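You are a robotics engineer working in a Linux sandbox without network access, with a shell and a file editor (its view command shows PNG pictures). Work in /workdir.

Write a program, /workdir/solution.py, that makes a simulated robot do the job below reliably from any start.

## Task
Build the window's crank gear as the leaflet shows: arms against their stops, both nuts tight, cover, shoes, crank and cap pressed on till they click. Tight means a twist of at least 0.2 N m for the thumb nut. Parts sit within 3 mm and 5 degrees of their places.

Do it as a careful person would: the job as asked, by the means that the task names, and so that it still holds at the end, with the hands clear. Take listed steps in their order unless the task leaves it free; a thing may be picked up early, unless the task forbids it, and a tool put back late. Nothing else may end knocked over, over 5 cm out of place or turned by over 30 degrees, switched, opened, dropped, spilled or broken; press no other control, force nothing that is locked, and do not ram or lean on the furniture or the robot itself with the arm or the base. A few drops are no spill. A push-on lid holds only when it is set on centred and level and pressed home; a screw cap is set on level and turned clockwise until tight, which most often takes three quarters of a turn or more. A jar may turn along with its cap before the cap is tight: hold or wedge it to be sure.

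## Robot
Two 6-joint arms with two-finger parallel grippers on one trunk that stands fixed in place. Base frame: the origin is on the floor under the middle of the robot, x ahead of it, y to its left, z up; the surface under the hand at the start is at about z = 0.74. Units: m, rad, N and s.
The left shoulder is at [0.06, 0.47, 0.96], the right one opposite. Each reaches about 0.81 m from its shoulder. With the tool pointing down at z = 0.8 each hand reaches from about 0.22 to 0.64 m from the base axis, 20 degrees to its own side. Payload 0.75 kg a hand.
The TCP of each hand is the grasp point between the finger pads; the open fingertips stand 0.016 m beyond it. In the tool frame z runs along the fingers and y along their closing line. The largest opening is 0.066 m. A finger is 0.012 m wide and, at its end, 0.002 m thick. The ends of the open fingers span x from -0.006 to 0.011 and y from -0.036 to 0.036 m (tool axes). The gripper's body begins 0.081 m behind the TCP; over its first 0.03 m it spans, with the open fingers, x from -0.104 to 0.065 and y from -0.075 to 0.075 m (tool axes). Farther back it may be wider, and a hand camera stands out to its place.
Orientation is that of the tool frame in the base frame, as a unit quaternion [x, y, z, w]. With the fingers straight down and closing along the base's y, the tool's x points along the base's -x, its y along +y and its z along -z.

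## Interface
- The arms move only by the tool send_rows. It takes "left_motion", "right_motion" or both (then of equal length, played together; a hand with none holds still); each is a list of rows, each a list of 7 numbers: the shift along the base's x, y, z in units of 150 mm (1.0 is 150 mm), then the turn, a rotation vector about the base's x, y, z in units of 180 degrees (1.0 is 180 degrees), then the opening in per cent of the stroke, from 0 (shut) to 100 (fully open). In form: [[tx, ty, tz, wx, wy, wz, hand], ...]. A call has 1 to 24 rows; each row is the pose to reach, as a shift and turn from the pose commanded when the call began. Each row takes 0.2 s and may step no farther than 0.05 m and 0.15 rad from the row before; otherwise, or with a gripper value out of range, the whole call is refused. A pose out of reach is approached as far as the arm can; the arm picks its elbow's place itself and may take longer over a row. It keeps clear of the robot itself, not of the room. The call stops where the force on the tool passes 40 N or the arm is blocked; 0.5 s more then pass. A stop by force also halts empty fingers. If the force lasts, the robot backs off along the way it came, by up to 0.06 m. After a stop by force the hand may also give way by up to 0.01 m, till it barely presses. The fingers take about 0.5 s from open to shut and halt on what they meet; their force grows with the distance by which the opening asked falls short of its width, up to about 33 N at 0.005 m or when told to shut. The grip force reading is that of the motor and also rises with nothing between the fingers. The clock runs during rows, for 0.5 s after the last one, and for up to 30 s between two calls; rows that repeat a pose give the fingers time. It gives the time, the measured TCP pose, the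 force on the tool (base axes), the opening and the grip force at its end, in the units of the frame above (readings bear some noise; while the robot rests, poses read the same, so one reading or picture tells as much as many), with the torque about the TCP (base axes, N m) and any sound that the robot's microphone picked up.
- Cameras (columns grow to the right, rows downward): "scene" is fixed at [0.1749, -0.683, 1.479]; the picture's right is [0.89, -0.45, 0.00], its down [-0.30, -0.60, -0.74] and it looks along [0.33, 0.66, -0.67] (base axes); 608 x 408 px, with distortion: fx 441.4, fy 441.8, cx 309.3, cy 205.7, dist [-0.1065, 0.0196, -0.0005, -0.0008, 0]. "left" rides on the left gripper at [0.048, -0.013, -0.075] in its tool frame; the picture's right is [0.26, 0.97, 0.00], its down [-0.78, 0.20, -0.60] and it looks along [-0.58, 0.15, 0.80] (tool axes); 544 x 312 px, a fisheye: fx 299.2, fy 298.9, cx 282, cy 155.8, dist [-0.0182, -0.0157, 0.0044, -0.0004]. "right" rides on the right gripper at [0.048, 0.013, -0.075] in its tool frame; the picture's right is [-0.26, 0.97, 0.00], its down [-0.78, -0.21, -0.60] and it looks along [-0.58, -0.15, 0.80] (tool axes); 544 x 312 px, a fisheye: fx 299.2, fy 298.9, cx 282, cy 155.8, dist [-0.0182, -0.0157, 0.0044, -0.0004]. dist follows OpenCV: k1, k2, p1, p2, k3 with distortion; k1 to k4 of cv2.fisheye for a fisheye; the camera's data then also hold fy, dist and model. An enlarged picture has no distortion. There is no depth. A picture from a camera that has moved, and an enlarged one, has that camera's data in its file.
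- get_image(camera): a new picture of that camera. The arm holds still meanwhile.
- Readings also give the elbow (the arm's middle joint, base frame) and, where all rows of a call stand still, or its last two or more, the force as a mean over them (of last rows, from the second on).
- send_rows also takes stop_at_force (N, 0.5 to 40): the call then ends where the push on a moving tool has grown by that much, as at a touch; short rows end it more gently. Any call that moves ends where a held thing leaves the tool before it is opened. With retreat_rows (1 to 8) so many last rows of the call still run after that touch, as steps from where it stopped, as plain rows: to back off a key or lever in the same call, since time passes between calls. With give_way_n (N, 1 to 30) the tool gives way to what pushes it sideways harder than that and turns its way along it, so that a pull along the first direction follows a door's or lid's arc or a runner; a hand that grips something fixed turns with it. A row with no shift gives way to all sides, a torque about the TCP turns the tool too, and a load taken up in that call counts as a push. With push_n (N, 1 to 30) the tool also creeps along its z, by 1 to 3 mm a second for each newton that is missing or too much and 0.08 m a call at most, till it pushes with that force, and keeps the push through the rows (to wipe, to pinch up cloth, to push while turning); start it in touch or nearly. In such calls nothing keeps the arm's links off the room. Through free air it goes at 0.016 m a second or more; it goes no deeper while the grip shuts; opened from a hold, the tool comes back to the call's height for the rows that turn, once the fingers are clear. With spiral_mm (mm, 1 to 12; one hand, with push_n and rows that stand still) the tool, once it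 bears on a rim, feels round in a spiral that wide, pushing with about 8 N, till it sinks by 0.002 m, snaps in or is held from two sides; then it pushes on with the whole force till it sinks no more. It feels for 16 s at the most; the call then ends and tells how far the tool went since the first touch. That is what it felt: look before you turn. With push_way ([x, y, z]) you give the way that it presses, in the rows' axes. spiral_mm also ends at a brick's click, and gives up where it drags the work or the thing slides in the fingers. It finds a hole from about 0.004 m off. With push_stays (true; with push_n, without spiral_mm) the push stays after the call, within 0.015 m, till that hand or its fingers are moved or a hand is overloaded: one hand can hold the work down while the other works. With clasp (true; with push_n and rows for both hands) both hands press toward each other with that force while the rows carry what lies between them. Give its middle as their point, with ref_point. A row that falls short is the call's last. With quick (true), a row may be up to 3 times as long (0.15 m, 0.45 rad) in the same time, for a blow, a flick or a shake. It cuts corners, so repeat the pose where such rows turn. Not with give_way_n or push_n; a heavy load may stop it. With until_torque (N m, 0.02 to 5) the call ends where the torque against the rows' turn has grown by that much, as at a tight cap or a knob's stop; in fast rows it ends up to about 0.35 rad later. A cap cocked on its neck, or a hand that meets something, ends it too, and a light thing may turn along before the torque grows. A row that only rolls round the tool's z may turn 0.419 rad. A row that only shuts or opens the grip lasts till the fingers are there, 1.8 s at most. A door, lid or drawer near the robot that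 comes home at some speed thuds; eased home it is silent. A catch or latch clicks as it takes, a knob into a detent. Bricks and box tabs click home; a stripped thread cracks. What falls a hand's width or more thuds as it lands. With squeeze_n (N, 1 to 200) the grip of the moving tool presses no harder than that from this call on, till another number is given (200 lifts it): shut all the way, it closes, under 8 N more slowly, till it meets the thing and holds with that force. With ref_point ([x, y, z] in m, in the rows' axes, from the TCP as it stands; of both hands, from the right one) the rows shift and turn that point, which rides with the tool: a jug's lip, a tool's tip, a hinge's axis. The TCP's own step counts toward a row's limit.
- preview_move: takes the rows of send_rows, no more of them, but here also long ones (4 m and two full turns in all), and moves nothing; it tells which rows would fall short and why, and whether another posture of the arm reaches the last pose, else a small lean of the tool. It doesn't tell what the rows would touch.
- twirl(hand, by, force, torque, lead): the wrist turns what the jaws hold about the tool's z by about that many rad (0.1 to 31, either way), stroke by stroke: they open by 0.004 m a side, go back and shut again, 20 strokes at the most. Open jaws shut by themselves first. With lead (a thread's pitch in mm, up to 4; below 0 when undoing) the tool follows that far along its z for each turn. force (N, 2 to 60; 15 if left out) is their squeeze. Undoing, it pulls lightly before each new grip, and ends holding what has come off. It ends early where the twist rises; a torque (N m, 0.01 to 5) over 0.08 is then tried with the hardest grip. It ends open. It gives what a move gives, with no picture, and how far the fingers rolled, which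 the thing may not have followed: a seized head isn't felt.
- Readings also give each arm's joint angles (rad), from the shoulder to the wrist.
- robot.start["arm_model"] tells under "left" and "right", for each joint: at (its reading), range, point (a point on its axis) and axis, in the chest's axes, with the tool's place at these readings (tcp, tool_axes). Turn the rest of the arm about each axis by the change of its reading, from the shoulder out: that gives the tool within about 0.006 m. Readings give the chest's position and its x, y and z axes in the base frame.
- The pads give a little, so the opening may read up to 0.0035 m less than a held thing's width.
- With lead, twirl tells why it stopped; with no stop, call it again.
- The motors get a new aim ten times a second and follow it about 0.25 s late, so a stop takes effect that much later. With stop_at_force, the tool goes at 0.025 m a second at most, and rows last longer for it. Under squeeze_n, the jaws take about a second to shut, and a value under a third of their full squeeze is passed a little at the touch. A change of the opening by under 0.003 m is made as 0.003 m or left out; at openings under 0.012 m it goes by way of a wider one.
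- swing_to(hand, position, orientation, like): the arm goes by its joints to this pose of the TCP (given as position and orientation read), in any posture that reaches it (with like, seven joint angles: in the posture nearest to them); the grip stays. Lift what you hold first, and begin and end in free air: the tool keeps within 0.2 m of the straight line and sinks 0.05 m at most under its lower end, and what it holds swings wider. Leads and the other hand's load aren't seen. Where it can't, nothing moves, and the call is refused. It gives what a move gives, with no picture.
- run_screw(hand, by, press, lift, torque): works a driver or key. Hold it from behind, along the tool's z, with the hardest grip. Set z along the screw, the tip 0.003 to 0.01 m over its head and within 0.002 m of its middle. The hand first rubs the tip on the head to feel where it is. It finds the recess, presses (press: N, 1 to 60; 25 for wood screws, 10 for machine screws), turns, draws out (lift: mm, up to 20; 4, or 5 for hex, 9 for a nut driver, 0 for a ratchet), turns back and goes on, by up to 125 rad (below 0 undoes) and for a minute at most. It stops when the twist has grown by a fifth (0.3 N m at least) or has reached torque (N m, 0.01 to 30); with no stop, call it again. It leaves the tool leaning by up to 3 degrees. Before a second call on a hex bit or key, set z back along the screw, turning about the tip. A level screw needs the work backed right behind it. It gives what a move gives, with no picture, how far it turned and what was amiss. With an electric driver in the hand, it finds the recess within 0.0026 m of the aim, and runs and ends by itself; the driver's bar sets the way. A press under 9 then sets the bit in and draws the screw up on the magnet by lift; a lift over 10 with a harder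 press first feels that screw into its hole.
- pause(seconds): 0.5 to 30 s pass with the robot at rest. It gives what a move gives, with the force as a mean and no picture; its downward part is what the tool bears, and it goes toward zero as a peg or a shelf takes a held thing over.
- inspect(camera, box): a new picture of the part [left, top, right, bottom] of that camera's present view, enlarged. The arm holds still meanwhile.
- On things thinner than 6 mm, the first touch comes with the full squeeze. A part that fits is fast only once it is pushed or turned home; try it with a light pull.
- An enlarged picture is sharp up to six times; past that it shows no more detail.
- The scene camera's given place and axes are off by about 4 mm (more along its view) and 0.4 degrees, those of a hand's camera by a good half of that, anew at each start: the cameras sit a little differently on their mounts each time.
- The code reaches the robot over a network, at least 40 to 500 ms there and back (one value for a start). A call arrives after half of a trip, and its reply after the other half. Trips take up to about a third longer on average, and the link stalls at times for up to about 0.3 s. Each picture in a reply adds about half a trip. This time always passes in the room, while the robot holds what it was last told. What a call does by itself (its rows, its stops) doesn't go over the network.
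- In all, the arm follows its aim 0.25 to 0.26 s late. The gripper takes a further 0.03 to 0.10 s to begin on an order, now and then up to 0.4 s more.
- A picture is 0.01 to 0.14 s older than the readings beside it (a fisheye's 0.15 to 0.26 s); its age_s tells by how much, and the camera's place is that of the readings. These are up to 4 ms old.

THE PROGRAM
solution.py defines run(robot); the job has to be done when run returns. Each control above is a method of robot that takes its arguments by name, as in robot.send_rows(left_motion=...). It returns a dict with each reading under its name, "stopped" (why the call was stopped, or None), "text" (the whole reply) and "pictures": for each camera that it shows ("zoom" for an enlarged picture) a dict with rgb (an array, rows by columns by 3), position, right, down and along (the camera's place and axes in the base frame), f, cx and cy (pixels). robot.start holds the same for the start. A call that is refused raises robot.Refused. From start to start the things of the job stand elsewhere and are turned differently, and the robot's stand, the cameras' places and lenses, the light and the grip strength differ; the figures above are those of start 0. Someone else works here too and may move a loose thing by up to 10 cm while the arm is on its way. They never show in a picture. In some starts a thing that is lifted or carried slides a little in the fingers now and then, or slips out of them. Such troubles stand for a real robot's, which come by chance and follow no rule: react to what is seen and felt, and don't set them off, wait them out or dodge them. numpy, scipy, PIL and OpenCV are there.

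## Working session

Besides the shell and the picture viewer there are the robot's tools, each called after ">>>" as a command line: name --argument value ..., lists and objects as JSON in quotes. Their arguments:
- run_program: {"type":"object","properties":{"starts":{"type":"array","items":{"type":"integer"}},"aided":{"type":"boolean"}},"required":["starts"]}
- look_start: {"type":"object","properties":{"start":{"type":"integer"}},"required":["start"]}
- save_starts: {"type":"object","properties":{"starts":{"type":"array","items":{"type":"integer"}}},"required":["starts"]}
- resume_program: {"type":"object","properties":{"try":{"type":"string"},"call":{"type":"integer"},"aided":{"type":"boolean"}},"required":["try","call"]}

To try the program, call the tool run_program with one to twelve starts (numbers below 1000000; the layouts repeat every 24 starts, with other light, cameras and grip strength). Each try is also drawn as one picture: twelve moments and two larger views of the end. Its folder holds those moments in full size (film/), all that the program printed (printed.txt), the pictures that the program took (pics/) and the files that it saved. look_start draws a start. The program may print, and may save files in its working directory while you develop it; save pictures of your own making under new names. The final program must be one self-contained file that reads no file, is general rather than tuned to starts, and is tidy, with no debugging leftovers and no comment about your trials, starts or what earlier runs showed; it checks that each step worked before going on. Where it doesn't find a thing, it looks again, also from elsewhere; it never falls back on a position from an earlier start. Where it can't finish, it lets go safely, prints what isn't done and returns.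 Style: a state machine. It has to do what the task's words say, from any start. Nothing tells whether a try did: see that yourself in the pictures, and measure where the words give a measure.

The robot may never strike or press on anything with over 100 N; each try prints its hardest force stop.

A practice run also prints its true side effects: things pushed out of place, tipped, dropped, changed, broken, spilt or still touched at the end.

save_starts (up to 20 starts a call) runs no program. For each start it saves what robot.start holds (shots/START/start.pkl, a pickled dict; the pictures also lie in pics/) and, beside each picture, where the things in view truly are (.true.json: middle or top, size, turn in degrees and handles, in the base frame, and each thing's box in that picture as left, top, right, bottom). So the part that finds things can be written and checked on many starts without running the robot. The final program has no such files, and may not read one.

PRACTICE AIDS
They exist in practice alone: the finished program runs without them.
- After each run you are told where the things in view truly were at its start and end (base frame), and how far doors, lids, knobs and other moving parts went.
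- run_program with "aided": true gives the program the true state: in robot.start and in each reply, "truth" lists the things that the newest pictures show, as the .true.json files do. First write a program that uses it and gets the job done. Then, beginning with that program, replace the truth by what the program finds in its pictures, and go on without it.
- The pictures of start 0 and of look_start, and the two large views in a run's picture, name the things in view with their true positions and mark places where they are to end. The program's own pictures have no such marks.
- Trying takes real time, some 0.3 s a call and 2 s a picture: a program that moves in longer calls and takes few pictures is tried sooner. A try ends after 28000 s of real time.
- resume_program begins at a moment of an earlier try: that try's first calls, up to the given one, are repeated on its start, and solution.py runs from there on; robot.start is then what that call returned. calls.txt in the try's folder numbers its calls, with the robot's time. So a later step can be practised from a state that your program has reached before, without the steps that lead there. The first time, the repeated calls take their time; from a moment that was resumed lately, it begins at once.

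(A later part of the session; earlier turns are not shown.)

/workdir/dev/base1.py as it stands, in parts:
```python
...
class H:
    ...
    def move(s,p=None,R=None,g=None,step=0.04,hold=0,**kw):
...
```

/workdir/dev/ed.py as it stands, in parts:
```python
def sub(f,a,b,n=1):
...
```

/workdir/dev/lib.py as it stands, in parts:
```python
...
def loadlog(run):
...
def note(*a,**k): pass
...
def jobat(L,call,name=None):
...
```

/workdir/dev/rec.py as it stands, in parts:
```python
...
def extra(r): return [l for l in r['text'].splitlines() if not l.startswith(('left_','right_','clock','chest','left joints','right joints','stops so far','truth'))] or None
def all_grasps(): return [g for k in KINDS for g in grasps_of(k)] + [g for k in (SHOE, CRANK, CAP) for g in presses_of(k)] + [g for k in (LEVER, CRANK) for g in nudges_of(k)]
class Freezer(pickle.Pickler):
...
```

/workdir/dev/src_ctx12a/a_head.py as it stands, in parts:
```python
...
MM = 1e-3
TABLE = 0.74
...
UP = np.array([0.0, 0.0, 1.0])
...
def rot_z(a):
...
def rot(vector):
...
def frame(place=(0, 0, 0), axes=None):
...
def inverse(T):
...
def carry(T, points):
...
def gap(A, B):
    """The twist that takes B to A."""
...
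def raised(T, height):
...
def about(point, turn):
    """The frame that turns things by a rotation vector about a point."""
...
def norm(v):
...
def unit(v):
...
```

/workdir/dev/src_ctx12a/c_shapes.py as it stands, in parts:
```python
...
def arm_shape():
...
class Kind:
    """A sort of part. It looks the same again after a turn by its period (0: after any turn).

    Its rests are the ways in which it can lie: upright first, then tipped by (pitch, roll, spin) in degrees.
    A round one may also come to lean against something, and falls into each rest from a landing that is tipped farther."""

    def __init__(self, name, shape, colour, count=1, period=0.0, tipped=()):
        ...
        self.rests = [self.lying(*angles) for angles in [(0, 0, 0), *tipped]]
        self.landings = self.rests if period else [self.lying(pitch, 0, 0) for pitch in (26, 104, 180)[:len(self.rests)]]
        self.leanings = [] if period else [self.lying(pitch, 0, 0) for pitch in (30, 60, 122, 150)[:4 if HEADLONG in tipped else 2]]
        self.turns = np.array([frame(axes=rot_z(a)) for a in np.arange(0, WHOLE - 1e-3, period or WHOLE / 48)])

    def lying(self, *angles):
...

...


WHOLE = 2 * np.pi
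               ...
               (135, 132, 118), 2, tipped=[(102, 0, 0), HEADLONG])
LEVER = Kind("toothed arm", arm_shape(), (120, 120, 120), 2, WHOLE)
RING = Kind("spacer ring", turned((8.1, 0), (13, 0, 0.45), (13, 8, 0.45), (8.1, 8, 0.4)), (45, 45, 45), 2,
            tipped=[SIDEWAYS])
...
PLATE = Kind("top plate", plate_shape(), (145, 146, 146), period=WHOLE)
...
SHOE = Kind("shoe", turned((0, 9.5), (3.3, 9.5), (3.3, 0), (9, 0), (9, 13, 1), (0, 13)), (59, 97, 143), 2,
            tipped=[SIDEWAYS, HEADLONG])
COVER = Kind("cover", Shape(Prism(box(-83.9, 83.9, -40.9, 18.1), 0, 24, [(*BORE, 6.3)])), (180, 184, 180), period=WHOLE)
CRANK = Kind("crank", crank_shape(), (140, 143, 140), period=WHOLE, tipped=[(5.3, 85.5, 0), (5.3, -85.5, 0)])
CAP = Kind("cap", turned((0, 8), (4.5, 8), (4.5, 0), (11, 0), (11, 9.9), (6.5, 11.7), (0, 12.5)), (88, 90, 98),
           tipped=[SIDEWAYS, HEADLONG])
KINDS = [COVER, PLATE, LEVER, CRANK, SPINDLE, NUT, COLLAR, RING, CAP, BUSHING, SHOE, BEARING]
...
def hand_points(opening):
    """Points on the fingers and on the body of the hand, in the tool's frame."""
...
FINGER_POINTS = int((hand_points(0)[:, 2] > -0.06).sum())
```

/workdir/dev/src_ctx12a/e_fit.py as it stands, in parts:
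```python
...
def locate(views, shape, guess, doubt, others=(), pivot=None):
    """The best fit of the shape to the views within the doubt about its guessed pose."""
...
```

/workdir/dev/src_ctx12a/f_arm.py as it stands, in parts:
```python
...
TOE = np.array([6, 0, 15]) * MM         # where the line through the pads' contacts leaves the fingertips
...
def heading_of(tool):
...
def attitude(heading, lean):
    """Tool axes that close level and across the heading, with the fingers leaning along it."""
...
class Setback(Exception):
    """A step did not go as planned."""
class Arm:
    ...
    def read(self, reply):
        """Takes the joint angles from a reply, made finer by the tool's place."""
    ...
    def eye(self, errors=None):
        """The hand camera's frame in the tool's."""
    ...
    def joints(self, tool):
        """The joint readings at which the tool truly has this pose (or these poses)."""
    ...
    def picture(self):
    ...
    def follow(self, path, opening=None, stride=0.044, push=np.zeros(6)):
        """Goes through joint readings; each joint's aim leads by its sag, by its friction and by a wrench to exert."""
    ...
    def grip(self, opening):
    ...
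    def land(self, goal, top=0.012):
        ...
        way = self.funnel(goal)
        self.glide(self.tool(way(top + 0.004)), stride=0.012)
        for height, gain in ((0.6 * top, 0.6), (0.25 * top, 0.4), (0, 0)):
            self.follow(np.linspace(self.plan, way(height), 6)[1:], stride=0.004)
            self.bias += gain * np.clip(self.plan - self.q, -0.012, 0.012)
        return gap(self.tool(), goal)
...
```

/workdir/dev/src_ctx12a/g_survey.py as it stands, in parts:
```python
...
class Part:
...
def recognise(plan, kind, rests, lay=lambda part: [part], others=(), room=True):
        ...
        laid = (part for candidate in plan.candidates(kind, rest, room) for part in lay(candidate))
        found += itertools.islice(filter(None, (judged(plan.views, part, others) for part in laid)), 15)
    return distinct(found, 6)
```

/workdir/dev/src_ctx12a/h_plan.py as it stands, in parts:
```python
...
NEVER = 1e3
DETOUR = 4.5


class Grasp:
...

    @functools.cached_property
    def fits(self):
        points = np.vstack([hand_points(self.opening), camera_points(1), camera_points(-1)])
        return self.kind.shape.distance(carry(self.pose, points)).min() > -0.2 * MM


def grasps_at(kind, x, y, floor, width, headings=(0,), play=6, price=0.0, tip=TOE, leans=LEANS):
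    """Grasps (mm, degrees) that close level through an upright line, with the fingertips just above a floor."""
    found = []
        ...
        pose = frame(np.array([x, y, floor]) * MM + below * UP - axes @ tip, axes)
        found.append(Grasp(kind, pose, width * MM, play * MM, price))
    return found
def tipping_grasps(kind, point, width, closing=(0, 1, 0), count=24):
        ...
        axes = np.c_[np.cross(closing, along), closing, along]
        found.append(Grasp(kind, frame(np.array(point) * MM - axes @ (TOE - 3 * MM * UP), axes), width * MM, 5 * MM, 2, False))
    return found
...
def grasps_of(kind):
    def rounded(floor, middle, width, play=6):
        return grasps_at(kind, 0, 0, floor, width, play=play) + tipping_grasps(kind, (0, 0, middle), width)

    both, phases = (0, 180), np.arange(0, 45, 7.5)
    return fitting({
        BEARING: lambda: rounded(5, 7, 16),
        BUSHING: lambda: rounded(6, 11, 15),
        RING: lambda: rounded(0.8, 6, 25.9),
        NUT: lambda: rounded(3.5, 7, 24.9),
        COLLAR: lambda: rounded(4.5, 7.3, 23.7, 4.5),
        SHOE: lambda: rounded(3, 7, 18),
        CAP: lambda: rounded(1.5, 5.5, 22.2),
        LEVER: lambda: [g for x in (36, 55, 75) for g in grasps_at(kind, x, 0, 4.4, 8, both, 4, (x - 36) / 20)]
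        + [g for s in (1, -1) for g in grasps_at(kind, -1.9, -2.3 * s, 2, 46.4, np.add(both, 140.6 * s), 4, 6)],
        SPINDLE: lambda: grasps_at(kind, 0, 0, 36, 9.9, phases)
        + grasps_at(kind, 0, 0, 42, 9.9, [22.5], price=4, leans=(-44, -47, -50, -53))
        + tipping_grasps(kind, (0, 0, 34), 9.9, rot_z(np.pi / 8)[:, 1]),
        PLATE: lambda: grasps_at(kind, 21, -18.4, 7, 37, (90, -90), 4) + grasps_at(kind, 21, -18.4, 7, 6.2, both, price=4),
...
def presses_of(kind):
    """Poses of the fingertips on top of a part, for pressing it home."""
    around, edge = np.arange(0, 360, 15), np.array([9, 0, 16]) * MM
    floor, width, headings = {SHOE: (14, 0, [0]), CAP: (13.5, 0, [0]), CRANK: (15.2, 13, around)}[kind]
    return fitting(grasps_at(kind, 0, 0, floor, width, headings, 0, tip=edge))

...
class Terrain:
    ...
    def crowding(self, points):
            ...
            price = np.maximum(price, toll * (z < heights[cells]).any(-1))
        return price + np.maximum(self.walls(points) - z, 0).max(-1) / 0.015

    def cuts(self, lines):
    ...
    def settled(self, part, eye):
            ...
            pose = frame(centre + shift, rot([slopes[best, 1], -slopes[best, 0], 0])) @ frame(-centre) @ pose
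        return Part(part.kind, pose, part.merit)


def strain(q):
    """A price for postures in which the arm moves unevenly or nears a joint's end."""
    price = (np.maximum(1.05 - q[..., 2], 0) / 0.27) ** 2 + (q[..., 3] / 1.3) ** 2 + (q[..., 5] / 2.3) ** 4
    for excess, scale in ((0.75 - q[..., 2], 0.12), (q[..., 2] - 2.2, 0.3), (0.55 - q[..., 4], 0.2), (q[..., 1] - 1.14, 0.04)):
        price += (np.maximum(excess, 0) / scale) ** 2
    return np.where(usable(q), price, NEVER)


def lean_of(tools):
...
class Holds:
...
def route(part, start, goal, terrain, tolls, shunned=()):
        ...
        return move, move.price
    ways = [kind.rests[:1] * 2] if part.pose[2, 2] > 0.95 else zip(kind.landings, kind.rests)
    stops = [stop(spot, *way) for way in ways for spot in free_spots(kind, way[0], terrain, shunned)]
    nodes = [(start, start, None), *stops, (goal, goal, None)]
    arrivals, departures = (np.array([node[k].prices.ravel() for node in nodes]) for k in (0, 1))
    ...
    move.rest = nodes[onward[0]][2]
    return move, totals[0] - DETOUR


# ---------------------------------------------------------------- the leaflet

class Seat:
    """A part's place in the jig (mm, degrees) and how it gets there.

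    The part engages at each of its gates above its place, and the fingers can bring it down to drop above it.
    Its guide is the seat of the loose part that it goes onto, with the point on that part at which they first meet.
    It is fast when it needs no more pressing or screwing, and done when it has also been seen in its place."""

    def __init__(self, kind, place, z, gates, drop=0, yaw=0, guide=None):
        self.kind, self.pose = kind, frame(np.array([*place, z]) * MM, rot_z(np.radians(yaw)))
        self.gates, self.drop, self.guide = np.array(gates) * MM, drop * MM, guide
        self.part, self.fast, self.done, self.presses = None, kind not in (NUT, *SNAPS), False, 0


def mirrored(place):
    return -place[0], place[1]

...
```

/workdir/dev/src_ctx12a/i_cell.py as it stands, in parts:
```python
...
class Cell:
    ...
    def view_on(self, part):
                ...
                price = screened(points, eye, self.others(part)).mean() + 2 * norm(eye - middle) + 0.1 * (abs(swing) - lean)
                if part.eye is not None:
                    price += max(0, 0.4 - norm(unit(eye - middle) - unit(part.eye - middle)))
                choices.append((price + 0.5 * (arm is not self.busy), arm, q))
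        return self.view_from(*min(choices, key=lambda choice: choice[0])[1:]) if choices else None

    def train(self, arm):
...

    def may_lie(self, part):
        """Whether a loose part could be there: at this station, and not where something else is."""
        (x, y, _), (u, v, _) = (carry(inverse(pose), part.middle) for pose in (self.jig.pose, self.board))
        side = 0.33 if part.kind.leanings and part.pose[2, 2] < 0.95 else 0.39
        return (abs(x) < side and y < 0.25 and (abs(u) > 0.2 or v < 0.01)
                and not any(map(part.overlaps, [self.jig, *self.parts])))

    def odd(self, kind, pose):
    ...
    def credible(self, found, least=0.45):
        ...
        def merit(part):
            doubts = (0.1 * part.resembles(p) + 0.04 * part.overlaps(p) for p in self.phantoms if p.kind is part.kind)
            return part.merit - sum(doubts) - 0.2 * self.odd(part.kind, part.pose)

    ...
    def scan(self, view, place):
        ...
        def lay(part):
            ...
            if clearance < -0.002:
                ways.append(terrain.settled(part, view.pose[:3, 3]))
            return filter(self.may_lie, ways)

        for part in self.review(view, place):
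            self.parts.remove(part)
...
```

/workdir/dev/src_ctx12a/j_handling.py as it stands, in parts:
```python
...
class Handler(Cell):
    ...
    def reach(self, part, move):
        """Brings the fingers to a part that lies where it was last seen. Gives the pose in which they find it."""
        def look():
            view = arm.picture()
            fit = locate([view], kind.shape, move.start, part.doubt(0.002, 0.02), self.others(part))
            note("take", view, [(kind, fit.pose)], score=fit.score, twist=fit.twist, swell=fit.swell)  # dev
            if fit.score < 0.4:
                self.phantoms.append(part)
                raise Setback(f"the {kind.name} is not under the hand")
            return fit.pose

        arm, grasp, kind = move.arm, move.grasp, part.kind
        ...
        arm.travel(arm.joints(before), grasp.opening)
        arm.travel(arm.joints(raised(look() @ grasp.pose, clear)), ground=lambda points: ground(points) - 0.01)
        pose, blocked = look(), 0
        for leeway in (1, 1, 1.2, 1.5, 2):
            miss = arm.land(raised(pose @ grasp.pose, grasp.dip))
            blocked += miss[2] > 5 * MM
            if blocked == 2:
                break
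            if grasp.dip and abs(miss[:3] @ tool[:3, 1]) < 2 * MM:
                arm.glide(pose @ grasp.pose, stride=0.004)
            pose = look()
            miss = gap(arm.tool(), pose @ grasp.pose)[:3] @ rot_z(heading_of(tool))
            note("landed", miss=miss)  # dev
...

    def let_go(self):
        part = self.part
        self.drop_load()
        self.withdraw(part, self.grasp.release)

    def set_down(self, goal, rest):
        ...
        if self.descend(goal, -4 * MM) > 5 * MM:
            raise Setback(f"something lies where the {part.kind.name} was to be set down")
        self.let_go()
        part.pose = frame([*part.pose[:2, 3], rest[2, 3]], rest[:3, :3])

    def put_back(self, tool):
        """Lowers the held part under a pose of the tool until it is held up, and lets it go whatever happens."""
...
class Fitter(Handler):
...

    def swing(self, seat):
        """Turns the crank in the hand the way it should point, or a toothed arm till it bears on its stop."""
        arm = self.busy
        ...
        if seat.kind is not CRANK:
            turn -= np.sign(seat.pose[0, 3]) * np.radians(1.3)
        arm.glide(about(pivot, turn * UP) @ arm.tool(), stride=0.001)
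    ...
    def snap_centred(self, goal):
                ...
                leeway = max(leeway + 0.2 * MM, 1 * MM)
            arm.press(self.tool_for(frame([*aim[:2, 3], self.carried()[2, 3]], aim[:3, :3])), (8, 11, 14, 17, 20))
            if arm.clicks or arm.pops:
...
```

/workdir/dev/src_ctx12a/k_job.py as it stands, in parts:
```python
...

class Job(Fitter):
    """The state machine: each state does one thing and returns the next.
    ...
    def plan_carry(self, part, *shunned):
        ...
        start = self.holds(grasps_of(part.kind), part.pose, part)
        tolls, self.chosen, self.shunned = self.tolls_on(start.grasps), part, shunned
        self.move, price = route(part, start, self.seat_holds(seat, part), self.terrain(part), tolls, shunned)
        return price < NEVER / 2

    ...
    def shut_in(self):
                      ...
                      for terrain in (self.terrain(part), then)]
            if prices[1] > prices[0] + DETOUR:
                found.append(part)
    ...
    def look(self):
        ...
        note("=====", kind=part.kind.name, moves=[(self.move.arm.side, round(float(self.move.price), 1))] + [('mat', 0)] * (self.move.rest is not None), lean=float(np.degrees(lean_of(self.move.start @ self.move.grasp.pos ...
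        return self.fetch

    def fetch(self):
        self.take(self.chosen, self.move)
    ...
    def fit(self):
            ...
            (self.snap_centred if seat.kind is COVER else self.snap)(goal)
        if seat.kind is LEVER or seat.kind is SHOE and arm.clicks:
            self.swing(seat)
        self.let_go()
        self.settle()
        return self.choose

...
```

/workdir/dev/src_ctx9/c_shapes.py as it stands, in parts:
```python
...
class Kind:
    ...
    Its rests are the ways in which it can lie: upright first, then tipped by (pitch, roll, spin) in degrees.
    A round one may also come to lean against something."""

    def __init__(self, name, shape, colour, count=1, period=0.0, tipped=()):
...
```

```bash
cd /workdir/dev; cat > a_tmp.py <<'E'
from ed import sub
# --- kinds
sub('c_shapes.py','''    A round one may also come to lean against something, and falls into each rest from a landing that is tipped farther."""''',
'''    A round one may also come to lean against something.
    Its ways of being set down are pairs: the pose in which it lands, and the rest that it comes to from there."""''')
sub('c_shapes.py','''        self.landings = self.rests if period else [self.lying(pitch, 0, 0) for pitch in (26, 104, 180)[:len(self.rests)]]
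''','''        self.ways = list(zip(self.rests if period else [self.lying(pitch, 0, 0) for pitch in (26, 104, 180)], self.rests))
''')
sub('c_shapes.py','''LEVER = Kind("toothed arm", arm_shape(), (120, 120, 120), 2, WHOLE)
''','''LEVER = Kind("toothed arm", arm_shape(), (120, 120, 120), 2, WHOLE, tipped=[(-177.8, 0, 0)])
LEVER.ways.append((frame([-24 * MM, 0, 0]) @ LEVER.lying(-85, 0, 0), LEVER.rests[0]))
''')
# --- grasps
sub('h_plan.py','''DETOUR = 4.5
''','''DETOUR = 4.5
PINCH, CORNER = TOE - 3 * MM * UP, np.array([9, 0, 16]) * MM        # points between the fingertips
''')
sub('h_plan.py','''play=6, price=0.0, tip=TOE, leans=LEANS):''','''play=6, price=0.0, tip=TOE, leans=LEANS, firm=True):''')
sub('h_plan.py','''found.append(Grasp(kind, pose, width * MM, play * MM, price))''','''found.append(Grasp(kind, pose, width * MM, play * MM, price, firm))''')
sub('h_plan.py','''axes @ (TOE - 3 * MM * UP), axes)''','''axes @ PINCH, axes)''')
sub('h_plan.py','''    def rounded(floor, middle, width, play=6):
        return grasps_at(kind, 0, 0, floor, width, play=play) + tipping_grasps(kind, (0, 0, middle), width)
''','''    def rounded(floor, middle, rim, width, play=6):
        """Deep grasps, tipping ones, and shallow ones that fetch the part out of a corner."""
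        return (grasps_at(kind, 0, 0, floor, width, play=play) + tipping_grasps(kind, (0, 0, middle), width)
                + grasps_at(kind, 0, 0, rim - 3.7, width, play=3.5, price=5, tip=CORNER, leans=LEANS[6:], firm=False))
''')
for a,b in [('rounded(5, 7, 16)','rounded(5, 7, 11.5, 16)'),('rounded(6, 11, 15)','rounded(6, 11, 16.5, 15)'),('rounded(0.8, 6, 25.9)','rounded(0.8, 6, 8, 25.9)'),
  ('rounded(3.5, 7, 24.9)','rounded(3.5, 7, 13.5, 24.9)'),('rounded(4.5, 7.3, 23.7, 4.5)','rounded(4.5, 7.3, 13.5, 23.7, 4.5)'),('rounded(3, 7, 18)','rounded(3, 7, 11.8, 18)'),('rounded(1.5, 5.5, 22.2)','rounded(1.5, 5.5, 9.6, 22.2)')]: sub('h_plan.py',a,b)
sub('h_plan.py','''np.add(both, 140.6 * s), 4, 6)],
''','''np.add(both, 140.6 * s), 4, 6)]
        + [g for x, s in itertools.product((48, 64, 80), (1, -1))
           for g in tipping_grasps(kind, (x, 0, 2), 21.5 - x / 15.2, (0, s, 0), 48) if g.pose[2, 2] > 0.5],
''')
sub('h_plan.py','''    around, edge = np.arange(0, 360, 15), np.array([9, 0, 16]) * MM
    floor, width, headings = {SHOE: (14, 0, [0]), CAP: (13.5, 0, [0]), CRANK: (15.2, 13, around)}[kind]
    return fitting(grasps_at(kind, 0, 0, floor, width, headings, 0, tip=edge))''','''    floor, width, headings = {SHOE: (14, 0, [0]), CAP: (13.5, 0, [0]), CRANK: (15.2, 13, np.arange(0, 360, 15))}[kind]
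    return fitting(grasps_at(kind, 0, 0, floor, width, headings, 0, tip=CORNER))''')
sub('h_plan.py','''        return price + np.maximum(self.walls(points) - z, 0).max(-1) / 0.015
''','''        depth = np.maximum(self.walls(points) - z, 0).max(-1)
        return price + depth / 0.015 + (depth / 0.025) ** 2
''')
sub('h_plan.py','''    ways = [kind.rests[:1] * 2] if part.pose[2, 2] > 0.95 else zip(kind.landings, kind.rests)
    stops = [stop(spot, *way) for way in ways for spot in free_spots(kind, way[0], terrain, shunned)]
''','''    stops = [stop(spot, landing, rest) for landing, rest in ([kind.rests[:1] * 2] if part.pose[2, 2] > 0.95 else kind.ways)
             for spot in free_spots(kind, rest if kind is LEVER else landing, terrain, shunned)]
''')
sub('h_plan.py','''        return Part(part.kind, pose, part.merit)


def strain''','''        return Part(part.kind, pose, part.merit)

    def propped(self, part, view, others):
        """The part at the slant at which a picture shows it, whatever holds it up."""
        fit = locate([view], *part.body, level_doubt(0.005, 0.006, 0.17, 0.06), others)
        points = carry(fit.pose, part.kind.shape.sample)
        lift, sight = max(TABLE - points[:, 2].min(), min(0, -self.clearance(points))), view.pose[:3, 3] - points.mean(0)
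        return Part(part.kind, frame(sight * lift / sight[2]) @ fit.pose, fit.poorest)


def strain''')
# --- cell
sub('i_cell.py','''                if part.eye is not None:
                    price += max(0, 0.4 - norm(unit(eye - middle) - unit(part.eye - middle)))
''','''                if part.eye is not None:
                    price += max(0, 0.4 - norm(unit(eye - middle) - unit(part.eye - middle)))
                if part.kind in (LEVER, PLATE, COVER) and part.pose[2, 2] < 0.99:
                    price += 3 * max(0, 0.6 - abs(unit(eye - middle) @ part.pose[:3, 2]))
''')
sub('i_cell.py','''    def may_lie(self, part):
        """Whether a loose part could be there: at this station, and not where something else is."""
        (x, y, _), (u, v, _) = (carry(inverse(pose), part.middle) for pose in (self.jig.pose, self.board))
        side = 0.33 if part.kind.leanings and part.pose[2, 2] < 0.95 else 0.39
        return (abs(x) < side and y < 0.25 and (abs(u) > 0.2 or v < 0.01)
                and not any(map(part.overlaps, [self.jig, *self.parts])))
''','''    def at_station(self, part):
        (x, y, _), (u, v, _) = (carry(inverse(pose), part.middle) for pose in (self.jig.pose, self.board))
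        side = 0.33 if part.kind.leanings and part.pose[2, 2] < 0.95 else 0.39
        return abs(x) < side and y < 0.25 and (abs(u) > 0.2 or v < 0.01)

    def may_lie(self, part):
        """Whether a loose part could be there: at this station, and not where something else is."""
        return self.at_station(part) and not any(map(part.overlaps, [self.jig, *self.parts]))
''')
sub('i_cell.py','''            doubts = (0.1 * part.resembles(p) + 0.04 * part.overlaps(p) for p in self.phantoms if p.kind is part.kind)
''','''            alike = 0.015 if part.kind.period else 0.1
            doubts = (alike * part.resembles(p) + 0.04 * part.overlaps(p) for p in self.phantoms if p.kind is part.kind)
''')
sub('i_cell.py','''                ways.append(terrain.settled(part, view.pose[:3, 3]))
''','''                ways.append(terrain.settled(part, view.pose[:3, 3]))
            if part.kind.period and part.merit > 0.22 and self.at_station(part):
                ways.append(terrain.propped(part, view, bodies))
''')
sub('g_survey.py','''for part in laid)), 15)''','''for part in laid)), 20 if kind.period else 15)''')
# --- handling
sub('j_handling.py','''            blocked += miss[2] > 5 * MM
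            if blocked == 2:
''','''            blocked += int(miss[2] > 5 * MM) + int(miss[2] > 15 * MM)
            if blocked >= 2:
''')
sub('j_handling.py','''    def let_go(self):
        part = self.part
        self.drop_load()
        self.withdraw(part, self.grasp.release)
''','''    def let_go(self, pushing=False):
        """Lets the part go, if need be while it is still being pushed, and takes the fingers away."""
        part = self.part
        self.drop_load()
        if pushing:
            self.busy.grip(self.grasp.release)
        self.withdraw(part, self.grasp.release)

    def lay_over(self):
        """Lays a toothed arm that stands on its gear down flat, letting it pivot between the fingers."""
        arm, pose, tool = self.busy, self.carried(), self.busy.tool()
        foot, fall = carry(pose, [-26 * MM, 0, 0]), np.arctan2(pose[2, 0], pose[2, 2]) * pose[:3, 1]
        path = []
        for share in np.linspace(0, 1, 41):
            pinch = carry(about(foot, share * fall), carry(tool, PINCH)) - 5 * MM * UP
            axes = rot(share * lean_of(tool) * tool[:3, 1] * -1) @ tool[:3, :3]
            path.append(arm.joints(frame([*pinch[:2], max(pinch[2], TABLE + 6 * MM)], axes) @ frame(-PINCH)))
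        if not arm.follow(path, stride=0.006):
            raise Setback("the toothed arm does not lie down")
        self.seen = inverse(arm.tool() @ arm.eye()) @ about(foot, fall) @ pose
        note("laid", off=gap(arm.tool(), arm.tool(arm.plan)), force=arm.force, width=arm.width)  # dev
''')
sub('j_handling.py','''was to be set down")
        self.let_go()
''','''was to be set down")
        if part.kind is LEVER and goal[2, 0] > 0.9:
            self.lay_over()
        self.let_go()
''')
sub('j_handling.py','''    def swing(self, seat):
''','''    def swing(self, seat, beyond=1.3):
''')
sub('j_handling.py','''np.radians(1.3)''','''np.radians(beyond)''')
sub('k_job.py','''        if seat.kind is LEVER or seat.kind is SHOE and arm.clicks:
            self.swing(seat)
        self.let_go()
''','''        swung = seat.kind is LEVER or seat.kind is SHOE and arm.clicks > 0
        if swung:
            self.swing(seat)
        self.let_go(swung)
''')
sub('k_job.py','''            self.swing(seat)
            self.let_go()
        return self.choose
''','''            self.swing(seat, 1.1 + 0.7 * self.nudges[seat])
            self.let_go(pushing=True)
        return self.choose
''')
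sub('j_handling.py','''(8, 11, 14, 17, 20))''','''(8, 11, 14, 17, 20, 23))''')
sub('f_arm.py','''        self.glide(self.tool(way(top + 0.004)), stride=0.012)
        for height, gain in ((0.6 * top, 0.6), (0.25 * top, 0.4), (0, 0)):
            self.follow(np.linspace(self.plan, way(height), 6)[1:], stride=0.004)
''','''        went = self.glide(self.tool(way(top + 0.004)), stride=0.012)
        for height, gain in ((0.6 * top, 0.6), (0.25 * top, 0.4), (0, 0)):
            if not went or gap(self.tool(), self.tool(self.plan))[2] > 0.015:
                break
            went = self.follow(np.linspace(self.plan, way(height), 6)[1:], stride=0.004)
''')
E
python a_tmp.py; cat > a_tmp2.py <<'E'
from lib import *
T=frame(axes=attitude(0.3,0.7)); print(lean_of(T), lean_of(frame(axes=rot(lean_of(T)*T[:3,1])@T[:3,:3])), lean_of(frame(axes=rot(-lean_of(T)*T[:3,1])@T[:3,:3])))
for k in KINDS: print(k.name,len(grasps_of(k)),len(k.ways),end='; ')
r=LEVER.rests[1]; print(carry(r,np.array([[110,0,13.3],[-26.3,0,8],[64,0,2]])*MM)*1e3)
E
python a_tmp2.py
```

```text
0.7 1.456835975534973e-16 1.3999999999999997
cover 66 1; top plate 44 1; toothed arm 204 3; crank 194 3; spindle 81 2; thumb nut 40 3; collar 40 3; spacer ring 40 2; cap 40 3; bushing 40 3; shoe 40 3; bearing 40 2; [[-110.43    0.      0.04]
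 [  25.97    0.      0.11]
 [ -64.03    0.      9.57]]
```

```bash
cd /workdir/dev; python - <<'E'
from ed import sub
sub('j_handling.py','''rot(share * lean_of(tool) * tool[:3, 1] * -1)''','''rot(share * lean_of(tool) * tool[:3, 1])''')
E
cat > stop.py <<'E'

_choose = Job.choose
def _choose2(self):
    self.__dict__.setdefault('first', self.seats.index(self.seat))
    return self.finish if self.seats[self.first].done else _choose(self)
_choose2.__name__ = 'choose'
Job.choose = _choose2
E
cat > a_tmp.py <<'E'
from t_scan import *
cv2.setNumThreads(1)
def show(j,t):
    m=j.move; print(j.chosen.kind.name,m.arm.side,round(m.price,1),'firm',m.grasp.firm,'lean',np.degrees([lean_of(m.start@m.grasp.pose),lean_of(m.goal@m.grasp.pose)]).round(),'goal',m.goal[:3,3].round(3),m.goal[2,:3].round(2),'rest',None if m.rest is None else m.rest[2,:3].round(2),'x',inverse(m.grasp.pose)[:3,3].round(3),f'{time.time()-t:.0f}s',flush=True)
def one(a):
  if a==18:
    d,L=loadlog('026_start18'); j=fix(jobat(L,179))
    p=Part(LEVER,frame([.410,-.075,.751],Rotation.from_euler('ZYX',[-62.5,-2.5,171.5],degrees=True).as_matrix())); j.parts.append(p)
    for _ in range(4):
        t=time.time(); ok=j.plan_carry(p); show(j,t)
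        if not ok or j.move.rest is None: break
        p.pose=j.move.rest
  else:
    d,L=loadlog('026_start23'); c=[e[3] for e in L if e[2]=='SETBACK'][0]; j=fix(jobat(L,c,'pick')); print(c)
    for _ in range(3):
        t=time.time(); j.pick(); show(j,t)
        if j.move.rest is None: break
        j.chosen.pose=j.move.rest
import multiprocessing as mp
with mp.Pool(2) as p: p.map(one,[18,23],1)
E
time python a_tmp.py
```

```text
toothed arm right 6.9 firm False lean [-3. -2.] goal [ 0.42 -0.17  0.75] [ 0.04  0.   -1.  ] rest [ 0.04  0.   -1.  ] x [-0.04  0.    0.01] 11s
toothed arm right 7.1 firm False lean [ 43. -50.] goal [ 0.43 -0.21  0.77] [1.   0.   0.09] rest [0. 0. 1.] x [-0.05  0.    0.07] 10s
toothed arm right 1.4 firm True lean [24. 24.] goal [ 0.51 -0.01  0.76] [0. 0. 1.] rest None x [-0.02  0.    0.04] 0s
286
multiprocessing.pool.RemoteTraceback: 
"""
Traceback (most recent call last):
  File "/workdir/dev/a_tmp.py", line 16, in one
    t=time.time(); j.pick(); show(j,t)
                   ~~~~~~^^
  File "/workdir/src/k_job.py", line 190, in pick
    raise Setback(f"there is no way to take the {kind.name} to its place")
lib.Setback: there is no way to take the spacer ring to its place
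"""

The above exception was the direct cause of the following exception:

Traceback (most recent call last):
  File "/workdir/dev/a_tmp.py", line 20, in <module>
    with mp.Pool(2) as p: p.map(one,[18,23],1)
                          ~~~~~^^^^^^^^^^^^^^^
lib.Setback: there is no way to take the spacer ring to its place

real	0m23.127s
user	0m29.187s
sys	0m0.234s
```

```bash
cd /workdir/dev; cat > a_tmp.py <<'E'
from t_scan import *
d,L=loadlog('026_start23')
for c in (36,286):
    j=fix(jobat(L,c,'pick'))
    ring=max((p for p in j.parts if p.kind is RING and not p.seat),key=lambda p:carry(inverse(j.jig.pose),p.middle)[1]); T=j.terrain(ring); print(c,(carry(inverse(j.jig.pose),ring.middle)*1e3).round(1))
    for floor in (3.5,4.3,5):
      s=f'{floor} '
      for tip in ((6,0,15),(7.5,0,15.5),(9,0,16),(4,0,16)):
        G=fitting(grasps_at(RING,0,0,floor,25.9,play=3,tip=np.array(tip)*MM,leans=np.arange(30,51,2.5)))
        h=Holds(j.arms,G,ring.pose,T)
        b=np.unravel_index(h.prices.argmin(),h.prices.shape); tool=h.poses[b]@G[b[1]].pose
        s+=f'| {tip} {h.prices.min():.1f} l{np.degrees(lean_of(tool)):.0f} h{np.degrees(heading_of(tool)):.0f} '
      print(s)
E
python a_tmp.py
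```

```text
36 [46.3 72.1  4. ]
3.5 | (6, 0, 15) 1000.2 l30 h90 | (7.5, 0, 15.5) 1000.2 l30 h90 | (9, 0, 16) 1000.2 l30 h90 | (4, 0, 16) 1000.2 l30 h90 
4.3 | (6, 0, 15) 1000.2 l30 h90 | (7.5, 0, 15.5) 7.9 l38 h-45 | (9, 0, 16) 8.5 l38 h-45 | (4, 0, 16) 1000.2 l30 h90 
5 | (6, 0, 15) 8.2 l40 h-23 | (7.5, 0, 15.5) 7.8 l38 h-45 | (9, 0, 16) 6.3 l40 h-45 | (4, 0, 16) 5.8 l40 h-45 
286 [46.3 72.1  4. ]
3.5 | (6, 0, 15) 1000.2 l30 h90 | (7.5, 0, 15.5) 1000.2 l30 h90 | (9, 0, 16) 1000.2 l30 h90 | (4, 0, 16) 1000.2 l30 h90 
4.3 | (6, 0, 15) 1000.2 l30 h90 | (7.5, 0, 15.5) 12.7 l38 h-30 | (9, 0, 16) 1000.2 l30 h90 | (4, 0, 16) 1000.2 l30 h90 
5 | (6, 0, 15) 11.7 l40 h-23 | (7.5, 0, 15.5) 12.3 l40 h-23 | (9, 0, 16) 12.8 l40 h-23 | (4, 0, 16) 10.6 l40 h-23 
```

```bash
cd /workdir/dev; cat > a_tmp.py <<'E'
from ed import sub
sub('h_plan.py','''@functools.cache
def nudges_of''','''@functools.cache
def hooks():
    """Poses of the shut fingers with a corner in the hole of a spacer ring."""
    return fitting(grasps_at(RING, 0, 0, 2.7, 0, play=0, tip=np.array([10.3, 0, 16.5]) * MM, leans=np.arange(30, 51, 2.5)))


@functools.cache
def nudges_of''')
sub('h_plan.py','''        RING: lambda: rounded(0.8, 6, 8, 25.9),
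''','''        RING: lambda: rounded(0.8, 6, 25.9),
''')
sub('h_plan.py','''    def rounded(floor, middle, rim, width, play=6):
        """Deep grasps, tipping ones, and shallow ones that fetch the part out of a corner."""
        return (grasps_at(kind, 0, 0, floor, width, play=play) + tipping_grasps(kind, (0, 0, middle), width)
                + grasps_at(kind, 0, 0, rim - 3.7, width, play=3.5, price=5, tip=CORNER, leans=LEANS[6:], firm=False))
''','''    def rounded(floor, middle, width, shallow=(), play=6):
        """Deep grasps, tipping ones, and shallow ones that fetch the part out of a corner."""
        return (grasps_at(kind, 0, 0, floor, width, play=play) + tipping_grasps(kind, (0, 0, middle), width)
                + [g for z in shallow for g in grasps_at(kind, 0, 0, z, width, [0], 3.5, 6, CORNER, LEANS[6:], False)])
''')
for a,b in [('rounded(5, 7, 11.5, 16)','rounded(5, 7, 16, [7.5])'),('rounded(6, 11, 16.5, 15)','rounded(6, 11, 15, [11])'),
  ('rounded(3.5, 7, 13.5, 24.9)','rounded(3.5, 7, 24.9, [9])'),('rounded(4.5, 7.3, 13.5, 23.7, 4.5)','rounded(4.5, 7.3, 23.7, [9], 4.5)'),('rounded(3, 7, 11.8, 18)','rounded(3, 7, 18, [7.5])'),('rounded(1.5, 5.5, 9.6, 22.2)','rounded(1.5, 5.5, 22.2, [5.5])')]: sub('h_plan.py',a,b)
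sub('h_plan.py','''    return move, totals[0] - DETOUR

''','''    return move, totals[0] - DETOUR


def towing(ring, holds, terrain, tolls):
    """The move that draws a ring sideways by a hook to where the fingers can get round it, and its price."""
    move, choices = holds.to(holds, tolls), []
    tool = move.start @ move.grasp.pose
    for way in (1, -1):
        for distance in np.arange(0.01, 0.051, 0.01):
            shift = frame(way * distance * tool[:3, 1] * [1, 1, 0])
            hooked = tool_prices([move.arm], np.array([shift @ tool]), move.grasp, terrain, 0.02).min()
            if hooked > NEVER / 2 or terrain.clearance(carry(shift, ring.points)) < -2 * MM:
                break
            held = Holds(holds.arms, grasps_of(RING), shift @ move.start, terrain).prices.min()
            choices.append((move.price + hooked + held + 20 * distance, shift @ move.start))
    price, move.goal = min(choices, key=lambda choice: choice[0], default=(NEVER, None))
    move.rest = move.goal
    return move, price

''')
sub('k_job.py','''        tolls, self.chosen, self.shunned = self.tolls_on(start.grasps), part, shunned
        self.move, price = route(part, start, self.seat_holds(seat, part), self.terrain(part), tolls, shunned)
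''','''        terrain, self.chosen, self.shunned = self.terrain(part), part, shunned
        if part.kind is RING and start.prices.min() > NEVER / 2 and abs(part.pose[2, 2]) > 0.95:
            self.move, price = towing(part, self.holds(hooks(), part.pose, part), terrain, self.tolls_on(hooks()))
        else:
            self.move, price = route(part, start, self.seat_holds(seat, part), terrain, self.tolls_on(start.grasps), shunned)
''')
sub('k_job.py','''            if prices[1] > prices[0] + DETOUR:''','''            if prices[1] > min(prices[0] + DETOUR, NEVER / 2):''')
sub('k_job.py','''        return self.fetch

''','''        return self.tow if self.move.grasp in hooks() else self.fetch

    def tow(self):
        """Draws a ring out of a corner by a fingertip in its hole."""
        part, move, arm = self.chosen, self.move, self.move.arm
        self.reach(part, move)
        arm.glide(move.goal @ inverse(move.start) @ arm.tool(arm.plan), stride=0.004)
        part.pose = move.goal
        self.withdraw(part, 0)
        self.setbacks[self.seat] += 0.4
        return self.choose

''')
sub('j_handling.py','''        def look():
            view = arm.picture()
            fit = locate([view], kind.shape, move.start, part.doubt(0.002, 0.02), self.others(part))
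''','''        def look(known):
            view = arm.picture()
            fit = locate([view], kind.shape, move.start, part.doubt(0.002, 0.02), self.others(part))
''')
sub('j_handling.py','''            if fit.score < 0.4:
                self.phantoms.append(part)
                raise Setback(f"the {kind.name} is not under the hand")
            return fit.pose
''','''            if fit.score > 0.4:
                return fit.pose
            if shown_share([view], part, self.others(part)) < 0.25:
                return known
            self.phantoms.append(part)
            raise Setback(f"the {kind.name} is not under the hand")
''')
sub('j_handling.py','''        arm.travel(arm.joints(raised(look() @ grasp.pose, clear)), ground=lambda points: ground(points) - 0.01)
        pose, blocked = look(), 0
''','''        pose = look(move.start)
        arm.travel(arm.joints(raised(pose @ grasp.pose, clear)), ground=lambda points: ground(points) - 0.01)
        pose, blocked = look(pose), 0
''')
sub('j_handling.py','''            pose = look()
''','''            pose = look(pose)
''')
sub('rec.py' if 0 else 'k_job.py','''class Job(Fitter):''','''class Job(Fitter):''')
s=open('rec.py').read()
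if 'hooks()' not in s: open('rec.py','w').write(s.replace('for k in (LEVER, CRANK) for g in nudges_of(k)]','for k in (LEVER, CRANK) for g in nudges_of(k)] + hooks()'))
E
python a_tmp.py; cat > a_tmp.py <<'E'
from t_scan import *
cv2.setNumThreads(1)
def show(j,t):
    m=j.move; print(j.chosen.kind.name,m.arm.side,round(m.price,1),'hook',m.grasp in hooks(),'lean',np.degrees([lean_of(m.start@m.grasp.pose),lean_of(m.goal@m.grasp.pose),heading_of(m.start@m.grasp.pose)]).round(),'from',m.start[:3,3].round(3),'goal',m.goal[:3,3].round(3),f'{time.time()-t:.0f}s',flush=True)
def one(c):
    d,L=loadlog('026_start23'); j=fix(jobat(L,c,'pick')); print(c,len(hooks()))
    for _ in range(3):
        t=time.time(); j.pick(); show(j,t)
        if j.move.rest is None: break
        j.chosen.pose=j.move.rest
import multiprocessing as mp
with mp.Pool(2) as p: p.map(one,[36,286],1)
E
time python a_tmp.py; awk '$1<=36' ../runs/026_start23/notes.txt | grep @ | tail -3
```

```text
36 9
bearing left 0.2 hook False lean [ 10.  10. -53.] from [0.46 0.28 0.74] goal [0.52 0.09 0.76] 4s
286 9
36 @choose
36 @pick
36 @lookmultiprocessing.pool.RemoteTraceback: 
"""
Traceback (most recent call last):
  File "/workdir/dev/a_tmp.py", line 8, in one
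    t=time.time(); j.pick(); show(j,t)
                   ~~~~~~^^
  File "/workdir/src/k_job.py", line 193, in pick
    raise Setback(f"there is no way to take the {kind.name} to its place")
lib.Setback: there is no way to take the spacer ring to its place
"""

The above exception was the direct cause of the following exception:

Traceback (most recent call last):
  File "/workdir/dev/a_tmp.py", line 12, in <module>
    with mp.Pool(2) as p: p.map(one,[36,286],1)
                          ~~~~~^^^^^^^^^^^^^^^^
lib.Setback: there is no way to take the spacer ring to its place

real	0m4.770s
user	0m8.539s
sys	0m0.230s
```

```bash
cd /workdir/dev; cat > a_tmp.py <<'E'
from t_scan import *
d,L=loadlog('026_start23')
for c in (36,286):
    j=fix(jobat(L,c,'pick'))
    ring=max((p for p in j.parts if p.kind is RING and not p.seat),key=lambda p:carry(inverse(j.jig.pose),p.middle)[1]); T=j.terrain(ring)
    h=Holds(j.arms,hooks(),ring.pose,T); print(c,h.prices.round(1)); m=h.to(h); tool=m.start@m.grasp.pose; print(np.degrees([lean_of(tool),heading_of(tool)]))
    for way in (1,-1):
      for dist in (.01,.02,.03,.04,.05):
        shift=frame(way*dist*tool[:3,1]*[1,1,0]); print(way,dist,(carry(inverse(j.jig.pose)@shift,ring.middle)*1e3).round(),tool_prices([m.arm],np.array([shift@tool]),m.grasp,T,.02).min().round(1),round(T.clearance(carry(shift,ring.points))*1e3,1),Holds(j.arms,grasps_of(RING),shift@m.start,T).prices.min(1).round(1))
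j=fix(jobat(L,36,'pick')); ring=max((p for p in j.parts if p.kind is RING and not p.seat),key=lambda p:carry(inverse(j.jig.pose),p.middle)[1]); T=j.terrain(ring)
for y in (72,80,90,100,108): print(y,[round(float(Holds(j.arms,grasps_of(RING),j.jig.pose@frame([x*MM,y*MM,0]),T).prices.min()),1) for x in (-60,-30,0,20,46,70,100,130)])
E
python a_tmp.py
```

```text
36 [[1000.2 1000.2 1000.3   12.     7.2    6.6   10.4 1002.4 1003.3]
 [1000.2 1000.2 1000.3 1000.5 1000.7 1001.2 1001.7 1002.4 1003.3]]
[ 42.54 -45.  ]
1 0.01 [39. 79.  4.] 1002.7 -0.0 [1000. 1000.]
1 0.02 [32. 86.  4.] 1002.8 -0.0 [   6.6 1000. ]
1 0.03 [25. 93.  4.] 1003.0 -0.0 [   6.1 1000. ]
1 0.04 [ 18. 100.   4.] 1003.4 -0.0 [   4.8 1000. ]
1 0.05 [ 11. 107.   4.] 4.0 -0.0 [   7.7 1000. ]
-1 0.01 [53. 65.  4.] 9.6 -0.0 [1000. 1000.]
-1 0.02 [60. 58.  4.] 1005.6 -11.6 [1000.   602.7]
-1 0.03 [68. 51.  4.] 1005.6 -21.8 [1000. 1000.]
-1 0.04 [75. 44.  4.] 1002.6 -21.8 [1000. 1000.]
-1 0.05 [82. 37.  4.] 1002.6 -21.8 [1000. 1000.]
286 [[1000.2 1000.2 1000.3 1000.5 1000.7 1001.2 1001.7 1002.4 1003.3]
 [1000.2 1000.2 1000.3 1000.5 1000.7 1001.2 1001.7 1002.4 1003.3]]
[29.94 90.  ]
1 0.01 [46. 62.  4.] 1000.2 -11.6 [1000. 1000.]
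1 0.02 [46. 52.  4.] 1000.2 -21.8 [1000. 1000.]
1 0.03 [46. 42.  4.] 1000.2 -21.8 [1000. 1000.]
1 0.04 [46. 32.  4.] 1000.2 -32.0 [ 601. 1000.]
1 0.05 [46. 22.  4.] 1000.2 -39.7 [ 601. 1000.]
-1 0.01 [46. 82.  4.] 1000.2 -0.0 [1000. 1000.]
-1 0.02 [46. 92.  4.] 1000.2 -0.0 [1000. 1000.]
-1 0.03 [ 46. 102.   4.] 1000.2 -0.0 [1000. 1000.]
-1 0.04 [ 46. 112.   4.] 1000.2 -0.0 [1000. 1000.]
-1 0.05 [ 46. 122.   4.] 1000.2 -0.0 [1000. 1000.]
72 [0.7, 1.8, 7.3, 11.4, 1000.0, 602.7, 4.5, 1.4]
80 [0.5, 0.9, 3.7, 5.6, 1000.0, 1000.0, 2.2, 0.8]
90 [0.3, 0.6, 1.1, 3.1, 8.0, 1000.0, 3.3, 1.3]
100 [0.6, 0.7, 2.0, 4.3, 1000.0, 1000.0, 4.7, 1.6]
108 [0.9, 2.0, 6.2, 10.2, 1000.0, 1000.0, 1000.0, 3.3]
```

```bash
cd /workdir/dev; python - <<'E'
s=open('../src/h_plan.py').read(); a=s.index('def towing('); b=s.index('# ---------------------------------------------------------------- the leaflet')
s=s[:a]+'''def towing(ring, arms, terrain, tolls):
    """The move that draws a ring by a hook to where the fingers can get round it."""
    def prices(shift):
        return np.stack([tool_prices(arms, shift @ poses @ hook.pose, hook, terrain, 0.02) for hook in hooks()], 1)

    poses, moves = ring.pose @ RING.turns, [Move(None, None, None, None, NEVER)]
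    for angle in np.arange(16) * WHOLE / 16:
        way, dearest = rot_z(angle)[:, 0], prices(np.eye(4))
        for distance in np.arange(0.006, 0.06, 0.006):
            shift = frame(way * distance)
            dearest = np.maximum(dearest, prices(shift))
            if dearest.min() > NEVER / 2 or terrain.clearance(carry(shift, ring.points)) < -2 * MM:
                break
            held = Holds(arms, grasps_of(RING), frame(way * (distance - 3 * MM)) @ ring.pose, terrain).prices.min()
            totals = dearest + tolls[..., None] + held + 20 * distance
            arm, hook, turn = np.unravel_index(totals.argmin(), totals.shape)
            moves.append(Move(arms[arm], hooks()[hook], poses[turn], shift @ poses[turn], totals.min()))
    move = min(moves, key=lambda move: move.price)
    move.rest = move.goal
    return move, move.price


'''+s[b:]
open('../src/h_plan.py','w').write(s)
from ed import sub
sub('k_job.py','''towing(part, self.holds(hooks(), part.pose, part), terrain, self.tolls_on(hooks()))''','''towing(part, self.arms, terrain, self.tolls_on(hooks()))''')
sub('h_plan.py','''to where the fingers can get round it."""''','''to where the fingers can get round it, and its price."""''')
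E
cat > a_tmp.py <<'E'
from t_scan import *
cv2.setNumThreads(1)
def one(c):
    d,L=loadlog('026_start23'); j=fix(jobat(L,36,'pick')); J=inverse(j.jig.pose)
    ring=max((p for p in j.parts if p.kind is RING and not p.seat),key=lambda p:carry(J,p.middle)[1]); ring.pose=frame([*c,0])@ring.pose
    for _ in range(4):
        t=time.time(); j.pick(); m=j.move
        print(c,j.chosen.kind.name,m.arm.side,round(m.price,1),'hook',m.grasp in hooks(),'lean',np.degrees([lean_of(m.start@m.grasp.pose),heading_of(m.start@m.grasp.pose)]).round(),'from',((J@m.start)[:2,3]*1e3).round(),'goal',((J@m.goal)[:2,3]*1e3).round(),f'{time.time()-t:.0f}s',flush=True)
        if m.rest is None: break
        j.chosen.pose=m.rest
import multiprocessing as mp
with mp.Pool(2) as p: p.map(one,[(0,0),(-.002,0),(0,-.003),(0.002,.002)],1)
E
time python a_tmp.py
```

```text
(0, 0) spacer ring left 16.2 hook True lean [ 43. -23.] from [46. 72.] goal [25. 93.] 4s
(-0.002, 0) bearing left 0.2 hook False lean [ 10. -53.] from [-219.  -79.] goal [-21. -23.] 5s
(0, -0.003) spacer ring left 12.2 hook True lean [ 40. -30.] from [49. 72.] goal [-1. 93.] 4s
(0, 0) spacer ring left 8.8 hook False lean [ 45. -60.] from [25. 93.] goal [ 68. -80.] 5s
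(0, -0.003) bearing left 0.2 hook False lean [ 10. -53.] from [-219.  -79.] goal [-21. -23.] 4s
(0, 0) bearing left 0.2 hook False lean [ 10. -53.] from [-219.  -79.] goal [-21. -23.] 3s
(0.002, 0.002) spacer ring left 12.0 hook True lean [ 38. -45.] from [44. 74.] goal [-6. 95.] 3s
(0.002, 0.002) bearing left 0.2 hook False lean [ 10. -53.] from [-219.  -79.] goal [-21. -23.] 2s
real	0m18.029s
user	0m33.104s
sys	0m0.182s
```

```bash
cd /workdir/dev; cat > a_tmp.py <<'E'
from t_scan import *
d,L=loadlog('026_start23'); j=fix(jobat(L,36,'pick')); J=inverse(j.jig.pose)
ring=max((p for p in j.parts if p.kind is RING and not p.seat),key=lambda p:carry(J,p.middle)[1]); T=j.terrain(ring); arm=j.arms[0]
print('    '+''.join(f'{h:>13}' for h in range(-75,1,15)))
for lean in (32,36,40,44,48):
    g=grasps_at(RING,0,0,2.7,0,play=0,tip=np.array([10.3,0,16.5])*MM,leans=[lean])[0]; s=f'{lean} {int(g.fits)} '
    for h in range(-75,1,15):
        tool=frame(ring.pose[:3,3]-[.002,0,0],rot_z(np.radians(h)))@g.pose
        def pen(P):
            X=carry(tool,P); return ((T.heights[0][T.cells(X)]-X[:,2])[T.heights[0][T.cells(X)]>0]).max(initial=-.099)*1e3
        s+=f'{min(99,float(strain(arm.joints(tool)))):4.0f} {pen(hand_points(0)[:FINGER_POINTS]):3.0f} {pen(arm.camera):3.0f} |'
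    print(s)
E
python a_tmp.py
```

```text
              -75          -60          -45          -30          -15            0
32 1   99 -19 -27 |  99 -12  -6 |  99  -6 -27 |  99  -6 -27 |  99  -6 -27 |  99  -6   6 |
36 1   99 -14 -20 |  99 -10  -2 |  99   2 -20 |  99  -4 -20 |  99  -4 -20 |  99   2  13 |
40 1   99 -12 -13 |  99 -11   1 |   2   0 -13 |   2  -2 -13 |  99  -2 -13 |  99   6  19 |
44 1   99  -9  -6 |   2  -0   7 |   2   9  -6 |   1  -0  -6 |  99  -0  -6 |  99  10  19 |
48 1   99  -1   1 |   1   2  10 |  99   3   1 |  99   5   1 |   2   5   1 |  99  13  30 |
```

```bash
cd /workdir/dev; python - <<'E'
from ed import sub
sub('h_plan.py','''    return fitting(grasps_at(RING, 0, 0, 2.7, 0, play=0, tip=np.array([10.3, 0, 16.5]) * MM, leans=np.arange(30, 51, 2.5)))
''','''    return fitting(g for floor, x, price in ((2.7, 10.3, 0), (4, 7.6, 3))
                   for g in grasps_at(RING, 0, 0, floor, 0, [0], 0, price, np.array([x, 0, 16]) * MM, np.arange(30, 51, 2)))
''')
E
cat > a_tmp.py <<'E'
from t_scan import *
cv2.setNumThreads(1)
def one(c):
    d,L=loadlog('026_start23'); j=fix(jobat(L,36,'pick')); J=inverse(j.jig.pose)
    ring=max((p for p in j.parts if p.kind is RING and not p.seat),key=lambda p:carry(J,p.middle)[1]); ring.pose=frame([*c,0])@ring.pose; s=str(c)
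    for _ in range(4):
        t=time.time(); j.pick(); m=j.move
        if j.chosen is not ring: break
        s+=f' | {m.arm.side} {m.price:.1f} hook {hooks().index(m.grasp) if m.grasp in hooks() else None} {np.degrees([lean_of(m.start@m.grasp.pose),heading_of(m.start@m.grasp.pose)]).round()} -> {((J@m.goal)[:2,3]*1e3).round()} {time.time()-t:.0f}s'
        j.chosen.pose=m.rest
    print(s,flush=True)
import multiprocessing as mp
print(len(hooks()))
with mp.Pool(2) as p: p.map(one,[(0,0),(-.002,0),(-.003,-.003),(-.002,.003),(0,-.02),(-.004,0.01)],1)
E
time python a_tmp.py
```

```text
22
(0, 0) | left 8.5 hook 15 [ 38. -53.] -> [-4. 93.] 6s
(-0.002, 0) | left 7.2 hook 15 [ 38. -53.] -> [-4. 91.] 6s
(-0.003, -0.003) | left 11.1 hook 15 [ 38. -53.] -> [-1. 90.] 6s
(-0.002, 0.003) | left 5.1 hook 16 [ 40. -53.] -> [-7. 91.] 6s
(0, -0.02) | right 8.8 hook 19 [46. 53.] -> [120.  72.] 6s
(-0.004, 0.01) | left 3.5 hook 15 [ 38. -53.] -> [-14.  89.] 6s
real	0m29.868s
user	0m58.243s
sys	0m0.228s
```

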